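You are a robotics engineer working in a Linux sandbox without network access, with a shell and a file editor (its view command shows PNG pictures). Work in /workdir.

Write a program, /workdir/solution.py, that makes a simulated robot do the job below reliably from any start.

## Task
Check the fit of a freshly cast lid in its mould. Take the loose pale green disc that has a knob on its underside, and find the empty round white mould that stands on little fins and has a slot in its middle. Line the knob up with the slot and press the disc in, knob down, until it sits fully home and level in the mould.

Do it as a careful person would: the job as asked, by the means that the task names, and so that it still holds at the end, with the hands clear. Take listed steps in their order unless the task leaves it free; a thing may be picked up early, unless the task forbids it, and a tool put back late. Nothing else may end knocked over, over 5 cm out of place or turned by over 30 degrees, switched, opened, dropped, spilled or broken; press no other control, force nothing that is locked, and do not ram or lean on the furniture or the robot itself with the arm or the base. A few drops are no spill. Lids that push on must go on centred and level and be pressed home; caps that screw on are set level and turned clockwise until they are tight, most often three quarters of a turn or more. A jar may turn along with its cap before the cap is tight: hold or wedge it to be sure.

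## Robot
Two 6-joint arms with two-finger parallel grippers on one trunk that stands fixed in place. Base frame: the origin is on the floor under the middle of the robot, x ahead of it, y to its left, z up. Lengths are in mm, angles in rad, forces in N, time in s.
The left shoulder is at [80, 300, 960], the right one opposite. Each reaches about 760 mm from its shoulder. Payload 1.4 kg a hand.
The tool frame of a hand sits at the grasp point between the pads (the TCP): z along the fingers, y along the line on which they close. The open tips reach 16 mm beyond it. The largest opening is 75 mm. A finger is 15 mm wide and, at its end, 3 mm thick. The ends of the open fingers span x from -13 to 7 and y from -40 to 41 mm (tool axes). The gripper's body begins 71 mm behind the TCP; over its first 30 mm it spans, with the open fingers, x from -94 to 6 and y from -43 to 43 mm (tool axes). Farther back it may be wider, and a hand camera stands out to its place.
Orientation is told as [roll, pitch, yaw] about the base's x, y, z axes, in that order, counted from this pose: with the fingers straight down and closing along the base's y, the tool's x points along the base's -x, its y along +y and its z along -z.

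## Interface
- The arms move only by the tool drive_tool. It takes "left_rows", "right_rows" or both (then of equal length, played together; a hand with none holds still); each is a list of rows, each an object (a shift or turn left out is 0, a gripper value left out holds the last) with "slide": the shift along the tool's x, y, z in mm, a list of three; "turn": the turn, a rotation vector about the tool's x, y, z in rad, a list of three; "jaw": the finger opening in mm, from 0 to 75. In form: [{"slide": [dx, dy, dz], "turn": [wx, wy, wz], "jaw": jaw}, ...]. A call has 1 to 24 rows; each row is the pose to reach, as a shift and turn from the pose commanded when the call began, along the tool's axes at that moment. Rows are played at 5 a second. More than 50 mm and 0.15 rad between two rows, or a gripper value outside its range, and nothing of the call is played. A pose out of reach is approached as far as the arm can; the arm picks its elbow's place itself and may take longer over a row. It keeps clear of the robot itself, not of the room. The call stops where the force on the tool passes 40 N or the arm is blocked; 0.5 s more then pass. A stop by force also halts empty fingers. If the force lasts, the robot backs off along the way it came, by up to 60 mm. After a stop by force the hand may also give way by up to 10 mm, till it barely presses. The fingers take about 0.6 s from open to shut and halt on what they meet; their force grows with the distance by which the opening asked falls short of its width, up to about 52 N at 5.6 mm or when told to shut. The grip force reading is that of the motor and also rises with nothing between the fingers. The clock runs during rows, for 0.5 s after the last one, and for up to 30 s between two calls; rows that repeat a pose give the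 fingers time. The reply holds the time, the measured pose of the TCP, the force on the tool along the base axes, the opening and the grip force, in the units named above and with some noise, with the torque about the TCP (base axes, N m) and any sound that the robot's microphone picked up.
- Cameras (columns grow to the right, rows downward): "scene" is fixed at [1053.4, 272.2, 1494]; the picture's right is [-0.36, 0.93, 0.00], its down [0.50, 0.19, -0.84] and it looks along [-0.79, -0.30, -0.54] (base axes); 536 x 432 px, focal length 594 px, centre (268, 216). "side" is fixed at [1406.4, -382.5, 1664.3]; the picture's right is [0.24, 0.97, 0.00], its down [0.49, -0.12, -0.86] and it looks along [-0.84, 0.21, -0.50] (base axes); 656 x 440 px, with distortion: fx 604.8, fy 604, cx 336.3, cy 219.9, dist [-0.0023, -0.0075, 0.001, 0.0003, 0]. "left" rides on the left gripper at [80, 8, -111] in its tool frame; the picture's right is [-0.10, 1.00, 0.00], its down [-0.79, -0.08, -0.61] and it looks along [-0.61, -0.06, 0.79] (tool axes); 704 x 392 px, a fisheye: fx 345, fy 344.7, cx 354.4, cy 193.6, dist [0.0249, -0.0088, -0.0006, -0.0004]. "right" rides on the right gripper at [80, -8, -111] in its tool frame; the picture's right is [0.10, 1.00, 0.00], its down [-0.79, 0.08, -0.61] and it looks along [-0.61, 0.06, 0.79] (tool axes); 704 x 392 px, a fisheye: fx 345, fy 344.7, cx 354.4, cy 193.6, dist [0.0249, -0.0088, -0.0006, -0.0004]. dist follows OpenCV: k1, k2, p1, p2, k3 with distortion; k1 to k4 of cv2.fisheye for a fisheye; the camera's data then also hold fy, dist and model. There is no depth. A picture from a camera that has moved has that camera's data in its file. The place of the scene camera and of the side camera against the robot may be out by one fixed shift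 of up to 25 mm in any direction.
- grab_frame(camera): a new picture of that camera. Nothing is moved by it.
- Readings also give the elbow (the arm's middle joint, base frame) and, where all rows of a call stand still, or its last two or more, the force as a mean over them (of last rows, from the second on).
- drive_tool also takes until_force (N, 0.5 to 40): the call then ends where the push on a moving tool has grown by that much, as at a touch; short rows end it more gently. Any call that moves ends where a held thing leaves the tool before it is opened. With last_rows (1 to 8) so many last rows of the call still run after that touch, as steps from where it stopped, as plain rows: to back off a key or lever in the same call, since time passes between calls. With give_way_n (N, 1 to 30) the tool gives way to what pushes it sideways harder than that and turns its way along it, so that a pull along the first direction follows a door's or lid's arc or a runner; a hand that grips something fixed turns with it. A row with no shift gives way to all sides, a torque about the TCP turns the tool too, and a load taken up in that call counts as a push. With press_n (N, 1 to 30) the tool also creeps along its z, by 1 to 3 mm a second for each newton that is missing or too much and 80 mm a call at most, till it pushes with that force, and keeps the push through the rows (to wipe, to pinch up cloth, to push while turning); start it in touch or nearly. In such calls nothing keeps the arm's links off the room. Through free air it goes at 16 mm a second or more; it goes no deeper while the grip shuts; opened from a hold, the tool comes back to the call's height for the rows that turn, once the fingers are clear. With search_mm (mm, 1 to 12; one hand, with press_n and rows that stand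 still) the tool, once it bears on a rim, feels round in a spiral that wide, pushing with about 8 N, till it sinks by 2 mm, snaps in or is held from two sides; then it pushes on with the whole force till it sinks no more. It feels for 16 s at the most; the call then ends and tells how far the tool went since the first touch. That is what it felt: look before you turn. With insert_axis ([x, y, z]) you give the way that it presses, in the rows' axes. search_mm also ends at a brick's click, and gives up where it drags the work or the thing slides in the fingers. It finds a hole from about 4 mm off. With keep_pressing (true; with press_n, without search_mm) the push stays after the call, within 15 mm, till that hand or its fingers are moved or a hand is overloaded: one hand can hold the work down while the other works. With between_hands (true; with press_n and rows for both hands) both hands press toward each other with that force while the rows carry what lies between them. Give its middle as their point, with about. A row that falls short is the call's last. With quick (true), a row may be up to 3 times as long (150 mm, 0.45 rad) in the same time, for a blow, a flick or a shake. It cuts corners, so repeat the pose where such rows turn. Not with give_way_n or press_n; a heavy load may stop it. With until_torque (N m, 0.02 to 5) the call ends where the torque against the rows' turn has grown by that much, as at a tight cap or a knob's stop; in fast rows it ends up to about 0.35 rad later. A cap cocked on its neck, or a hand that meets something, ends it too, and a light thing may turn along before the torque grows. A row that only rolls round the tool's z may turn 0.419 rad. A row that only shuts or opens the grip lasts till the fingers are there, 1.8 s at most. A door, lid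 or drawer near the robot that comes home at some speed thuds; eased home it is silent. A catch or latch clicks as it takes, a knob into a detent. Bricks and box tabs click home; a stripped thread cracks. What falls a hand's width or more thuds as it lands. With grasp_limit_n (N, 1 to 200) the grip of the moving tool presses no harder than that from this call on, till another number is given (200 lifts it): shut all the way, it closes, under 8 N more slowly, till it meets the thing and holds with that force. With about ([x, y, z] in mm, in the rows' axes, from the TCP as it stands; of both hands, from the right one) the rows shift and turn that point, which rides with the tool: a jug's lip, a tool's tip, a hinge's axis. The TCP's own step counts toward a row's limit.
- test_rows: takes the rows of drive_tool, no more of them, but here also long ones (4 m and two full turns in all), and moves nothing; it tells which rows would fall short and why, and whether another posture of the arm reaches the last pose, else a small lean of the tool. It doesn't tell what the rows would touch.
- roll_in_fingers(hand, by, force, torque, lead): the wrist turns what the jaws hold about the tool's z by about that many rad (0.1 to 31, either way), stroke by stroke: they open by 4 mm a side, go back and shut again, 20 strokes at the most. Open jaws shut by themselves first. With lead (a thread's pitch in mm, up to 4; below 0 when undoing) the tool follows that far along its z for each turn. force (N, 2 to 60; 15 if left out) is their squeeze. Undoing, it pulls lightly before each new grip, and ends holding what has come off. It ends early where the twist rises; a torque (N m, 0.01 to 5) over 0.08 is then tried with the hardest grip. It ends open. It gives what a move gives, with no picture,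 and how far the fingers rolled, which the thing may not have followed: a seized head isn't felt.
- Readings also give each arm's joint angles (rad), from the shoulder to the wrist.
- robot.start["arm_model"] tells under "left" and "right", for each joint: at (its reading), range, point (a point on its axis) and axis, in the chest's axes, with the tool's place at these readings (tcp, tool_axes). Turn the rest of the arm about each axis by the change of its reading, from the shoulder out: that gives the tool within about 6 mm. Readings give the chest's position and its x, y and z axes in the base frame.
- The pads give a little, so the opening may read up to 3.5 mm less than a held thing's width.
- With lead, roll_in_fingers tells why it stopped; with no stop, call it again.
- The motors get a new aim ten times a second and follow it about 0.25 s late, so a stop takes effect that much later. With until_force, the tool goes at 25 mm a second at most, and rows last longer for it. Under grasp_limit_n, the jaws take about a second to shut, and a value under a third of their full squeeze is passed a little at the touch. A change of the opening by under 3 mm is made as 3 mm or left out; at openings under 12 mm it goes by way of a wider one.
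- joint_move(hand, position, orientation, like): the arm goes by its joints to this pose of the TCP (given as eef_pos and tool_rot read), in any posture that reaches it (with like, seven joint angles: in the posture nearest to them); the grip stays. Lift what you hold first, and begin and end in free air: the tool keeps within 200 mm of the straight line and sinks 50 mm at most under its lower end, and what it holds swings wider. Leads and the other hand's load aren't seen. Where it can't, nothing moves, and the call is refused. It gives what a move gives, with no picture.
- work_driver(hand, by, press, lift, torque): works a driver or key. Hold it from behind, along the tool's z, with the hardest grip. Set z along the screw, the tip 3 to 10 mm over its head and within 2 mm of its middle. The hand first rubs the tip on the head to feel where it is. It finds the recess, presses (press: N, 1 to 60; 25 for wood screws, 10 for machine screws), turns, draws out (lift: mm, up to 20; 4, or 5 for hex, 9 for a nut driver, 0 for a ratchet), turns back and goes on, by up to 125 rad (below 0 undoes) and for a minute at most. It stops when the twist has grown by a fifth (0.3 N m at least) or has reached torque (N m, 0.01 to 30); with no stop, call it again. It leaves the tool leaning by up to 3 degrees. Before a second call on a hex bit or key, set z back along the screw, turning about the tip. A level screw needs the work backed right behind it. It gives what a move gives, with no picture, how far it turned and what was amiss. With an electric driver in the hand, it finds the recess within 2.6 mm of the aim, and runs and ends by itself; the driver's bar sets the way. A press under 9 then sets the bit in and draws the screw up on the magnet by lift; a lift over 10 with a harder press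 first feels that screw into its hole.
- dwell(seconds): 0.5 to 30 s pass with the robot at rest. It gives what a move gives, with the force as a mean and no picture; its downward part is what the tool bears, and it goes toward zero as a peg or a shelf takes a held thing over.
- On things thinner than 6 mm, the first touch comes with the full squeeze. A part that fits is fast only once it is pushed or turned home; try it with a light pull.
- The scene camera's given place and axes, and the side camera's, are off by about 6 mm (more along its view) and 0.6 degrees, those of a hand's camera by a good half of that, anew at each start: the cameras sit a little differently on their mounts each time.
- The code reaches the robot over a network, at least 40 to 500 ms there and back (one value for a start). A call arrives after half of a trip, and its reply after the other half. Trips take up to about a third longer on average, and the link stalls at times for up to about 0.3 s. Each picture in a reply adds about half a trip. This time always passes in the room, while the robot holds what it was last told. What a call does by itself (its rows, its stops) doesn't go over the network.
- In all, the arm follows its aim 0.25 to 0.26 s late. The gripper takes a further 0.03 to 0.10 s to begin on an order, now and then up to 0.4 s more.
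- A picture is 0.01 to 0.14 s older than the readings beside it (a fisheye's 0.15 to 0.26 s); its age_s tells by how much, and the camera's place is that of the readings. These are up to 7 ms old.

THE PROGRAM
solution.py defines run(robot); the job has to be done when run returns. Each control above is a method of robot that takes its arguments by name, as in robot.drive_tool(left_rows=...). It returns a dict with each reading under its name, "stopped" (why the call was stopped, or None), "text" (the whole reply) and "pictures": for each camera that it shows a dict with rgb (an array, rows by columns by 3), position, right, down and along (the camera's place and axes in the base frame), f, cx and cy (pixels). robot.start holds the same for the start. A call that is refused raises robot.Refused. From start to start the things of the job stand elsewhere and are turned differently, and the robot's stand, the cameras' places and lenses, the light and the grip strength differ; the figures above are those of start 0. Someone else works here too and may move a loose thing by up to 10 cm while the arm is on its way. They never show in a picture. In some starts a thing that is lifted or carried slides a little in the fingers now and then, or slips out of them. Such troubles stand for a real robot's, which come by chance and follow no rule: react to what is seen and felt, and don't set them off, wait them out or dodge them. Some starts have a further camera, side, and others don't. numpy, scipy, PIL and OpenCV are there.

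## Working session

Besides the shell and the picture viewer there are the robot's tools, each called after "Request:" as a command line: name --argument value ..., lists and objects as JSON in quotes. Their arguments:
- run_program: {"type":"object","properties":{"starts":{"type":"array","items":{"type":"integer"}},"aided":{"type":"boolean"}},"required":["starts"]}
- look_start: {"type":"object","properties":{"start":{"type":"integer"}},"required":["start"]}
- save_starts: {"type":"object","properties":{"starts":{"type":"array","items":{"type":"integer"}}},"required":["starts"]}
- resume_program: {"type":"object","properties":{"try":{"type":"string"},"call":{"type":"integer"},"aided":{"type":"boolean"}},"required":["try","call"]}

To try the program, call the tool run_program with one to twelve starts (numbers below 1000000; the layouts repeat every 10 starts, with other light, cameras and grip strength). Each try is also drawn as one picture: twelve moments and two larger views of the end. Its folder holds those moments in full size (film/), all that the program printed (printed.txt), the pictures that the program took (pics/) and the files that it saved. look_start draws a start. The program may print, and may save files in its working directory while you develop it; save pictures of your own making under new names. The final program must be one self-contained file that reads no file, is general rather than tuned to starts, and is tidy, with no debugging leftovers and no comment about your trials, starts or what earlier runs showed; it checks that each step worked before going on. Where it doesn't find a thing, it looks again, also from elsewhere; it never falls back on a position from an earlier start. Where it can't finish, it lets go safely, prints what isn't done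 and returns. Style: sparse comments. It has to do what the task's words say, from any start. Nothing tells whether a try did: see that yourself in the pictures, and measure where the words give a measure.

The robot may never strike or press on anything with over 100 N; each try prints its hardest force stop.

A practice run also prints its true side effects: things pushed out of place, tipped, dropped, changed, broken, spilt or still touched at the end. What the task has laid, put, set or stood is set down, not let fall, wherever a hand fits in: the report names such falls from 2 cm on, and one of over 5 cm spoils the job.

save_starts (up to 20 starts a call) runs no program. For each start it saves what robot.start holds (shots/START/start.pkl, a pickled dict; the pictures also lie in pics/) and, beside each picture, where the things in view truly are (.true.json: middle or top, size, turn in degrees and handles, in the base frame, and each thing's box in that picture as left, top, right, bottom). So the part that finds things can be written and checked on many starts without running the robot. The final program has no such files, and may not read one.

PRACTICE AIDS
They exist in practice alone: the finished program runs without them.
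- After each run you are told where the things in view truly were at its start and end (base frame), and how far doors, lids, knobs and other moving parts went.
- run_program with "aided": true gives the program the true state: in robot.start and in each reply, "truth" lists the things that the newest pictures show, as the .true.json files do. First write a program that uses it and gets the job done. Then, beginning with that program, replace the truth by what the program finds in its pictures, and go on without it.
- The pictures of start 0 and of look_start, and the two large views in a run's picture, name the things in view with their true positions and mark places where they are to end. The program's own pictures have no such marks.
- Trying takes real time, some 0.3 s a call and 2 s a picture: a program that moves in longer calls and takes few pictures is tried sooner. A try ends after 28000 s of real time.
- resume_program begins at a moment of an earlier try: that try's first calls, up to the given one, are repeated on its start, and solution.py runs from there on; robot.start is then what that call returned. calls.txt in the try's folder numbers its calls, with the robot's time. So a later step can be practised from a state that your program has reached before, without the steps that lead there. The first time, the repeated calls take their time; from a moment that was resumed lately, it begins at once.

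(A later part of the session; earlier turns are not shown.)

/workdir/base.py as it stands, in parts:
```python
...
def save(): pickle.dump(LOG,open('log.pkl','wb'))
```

View /workdir/v/b.png

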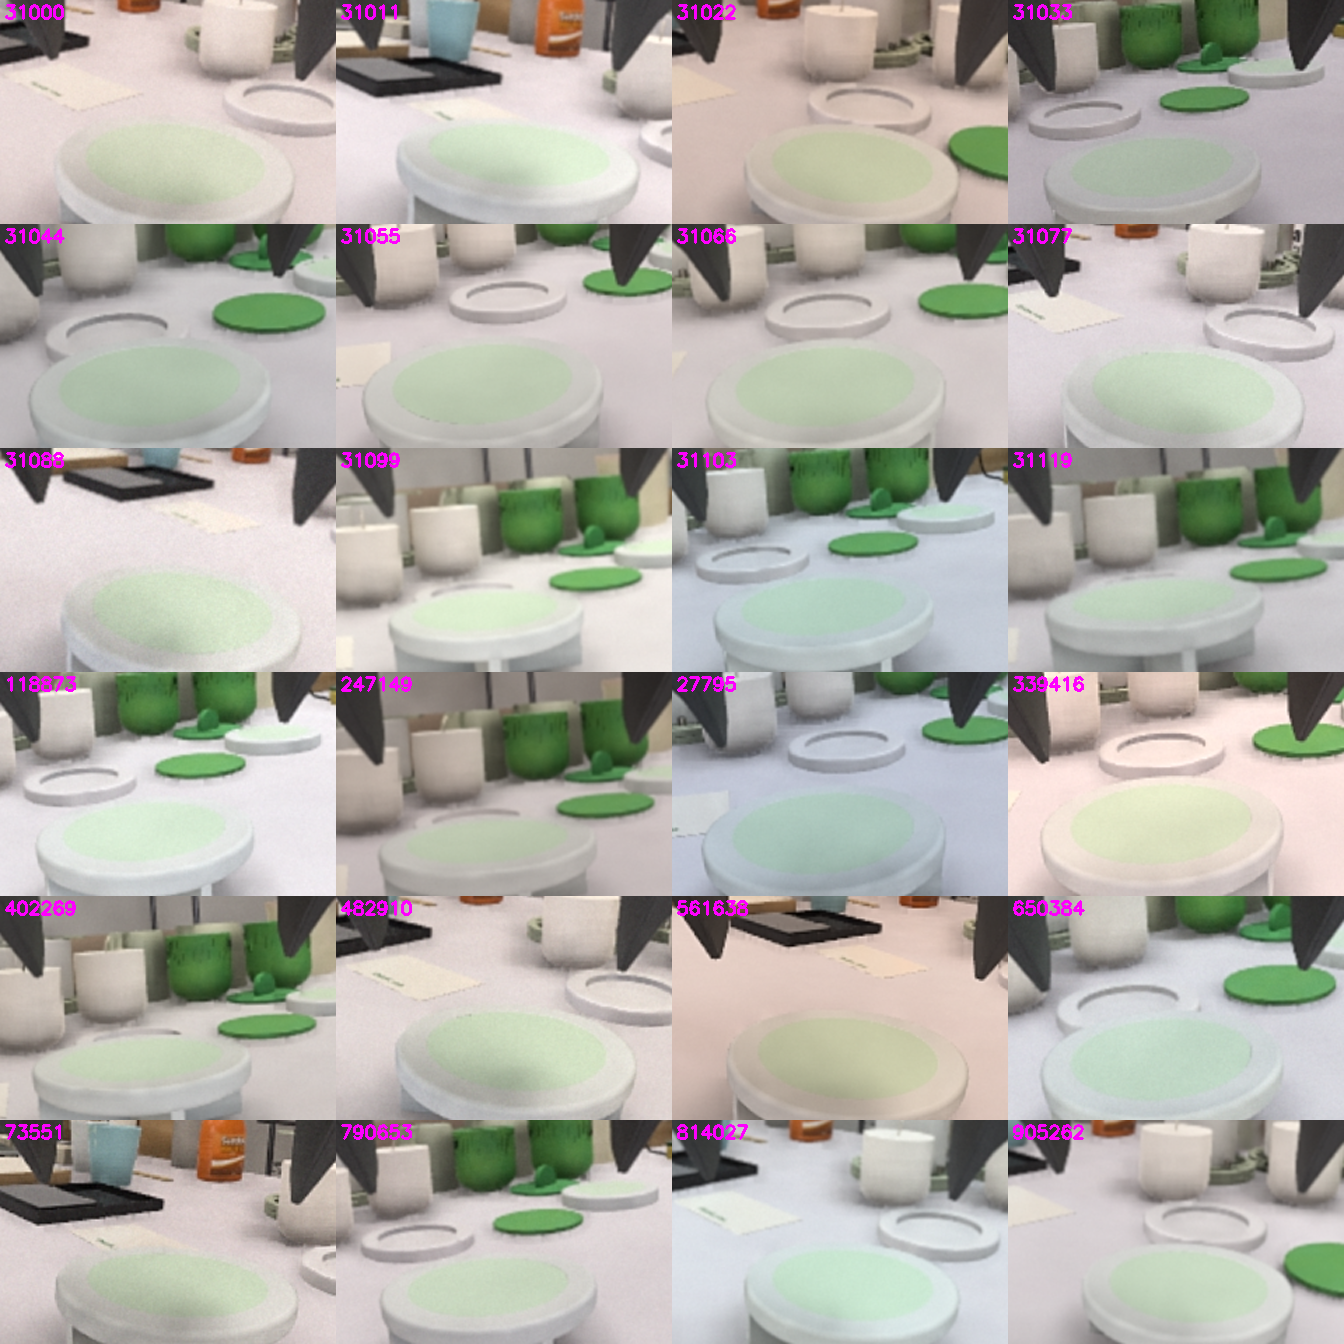

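```bash
cd /workdir && python3 - <<'E'
from PIL import Image, ImageDraw
items=[('339416',n+'_left') for n in '051 054 062 065 069 077'.split()]+[('814027',n+'_right') for n in '078 081 083 085 090 093 099 105 076'.split()]
W,H=448,250
im=Image.new('RGB',(W*3,H*5))
for i,(s,n) in enumerate(items):
    a=Image.open(f'runs/043_start{s}/pics/{n}.png').convert('RGB').rotate(180).crop((130,110,578,360) if 0 else (100,110,604,392)).resize((W,H))
    ImageDraw.Draw(a).text((3,3),s+' '+n,fill=(255,0,255))
    im.paste(a,(i%3*W,i//3*H))
im.save('v/a.png')
E
```

```text
(no output)
```

View /workdir/v/a.png

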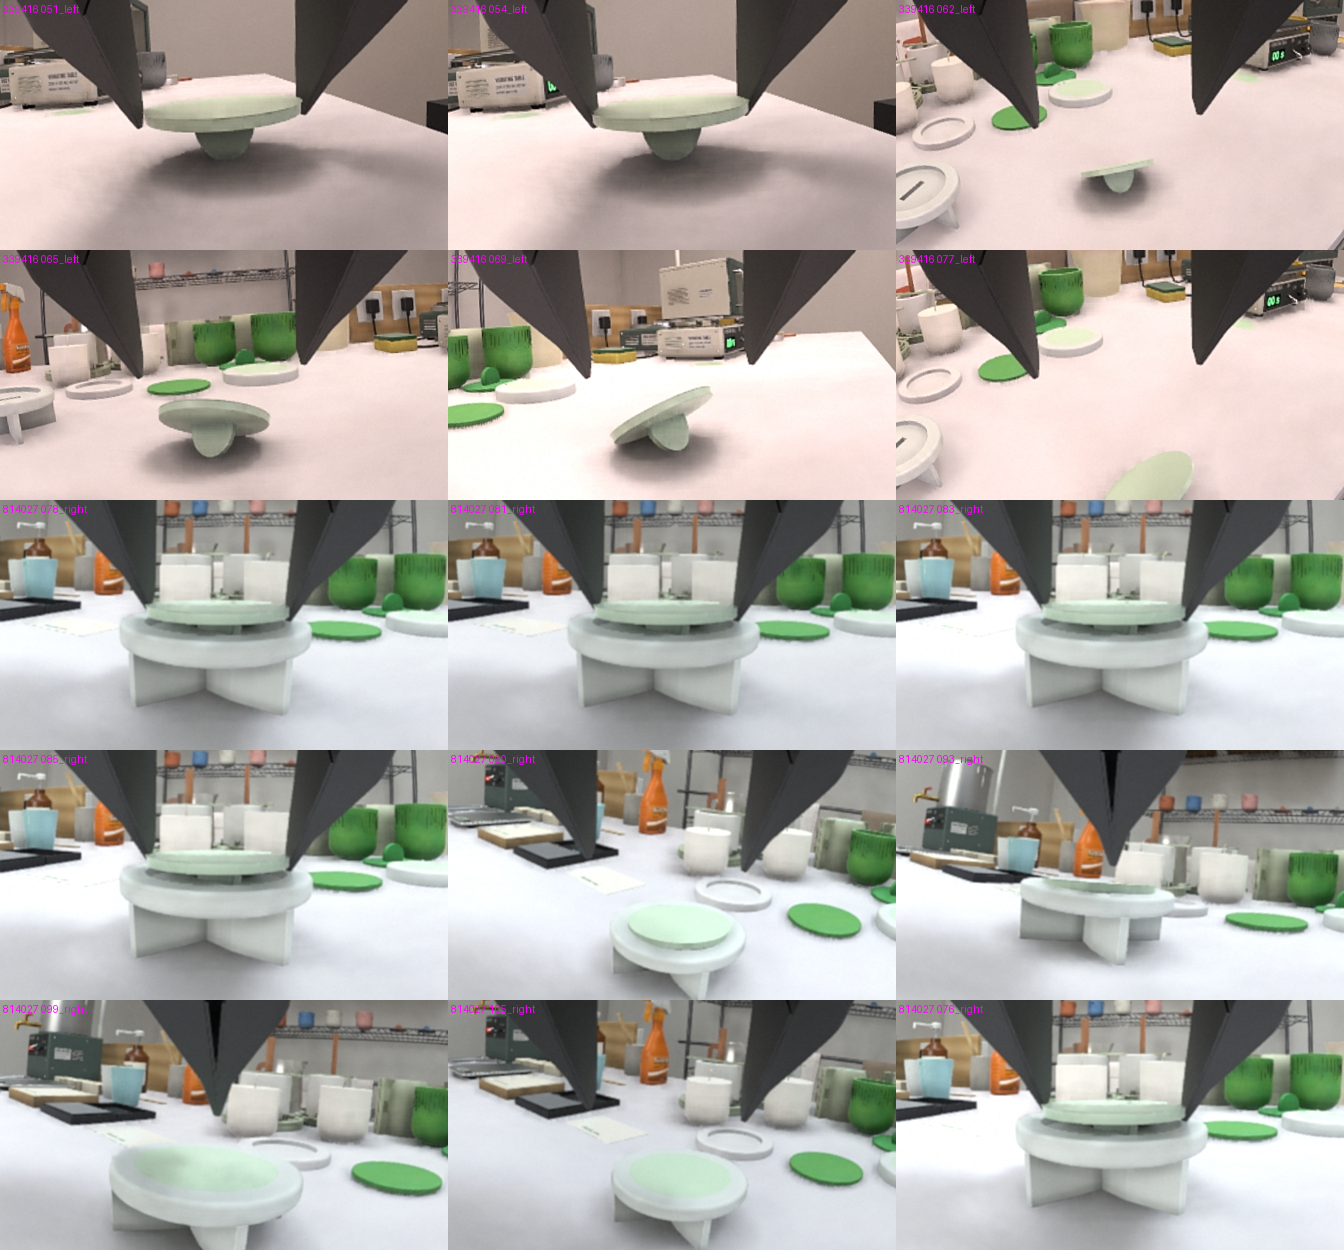

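```bash
cd /workdir && cmp solution.py final_b.py && echo same; grep -nE "note\(|truth|pickle|open\(|imwrite|\.save" solution.py; grep -n "^import\|^from\|print(" solution.py; cat runs/04[123]_*/printed.txt | sort | uniq -c; ls -d runs/04[123]_* | wc -l
```

```text
same
7:import copy
8:import math
10:import cv2
11:import numpy as np
12:from numpy.linalg import inv, norm
1519:                print("Setback:", setback)
1531:            print("Setback:", setback)
1535:    print("The disc sits home and level in the mould." if done else "Not done: the disc isn't home in the mould.")
1537:        print("Not done: the mould isn't back where it stood.")
      1 Setback: the left arm was stopped: stopped in row 10 (left hand): the held thing left the tool; the commanded pose is now the measured one
      1 Setback: the left arm was stopped: stopped in row 24 (left hand): the held thing left the tool; the commanded pose is now the measured one
      1 Setback: the mould has moved
     34 The disc sits home and level in the mould.
34
```

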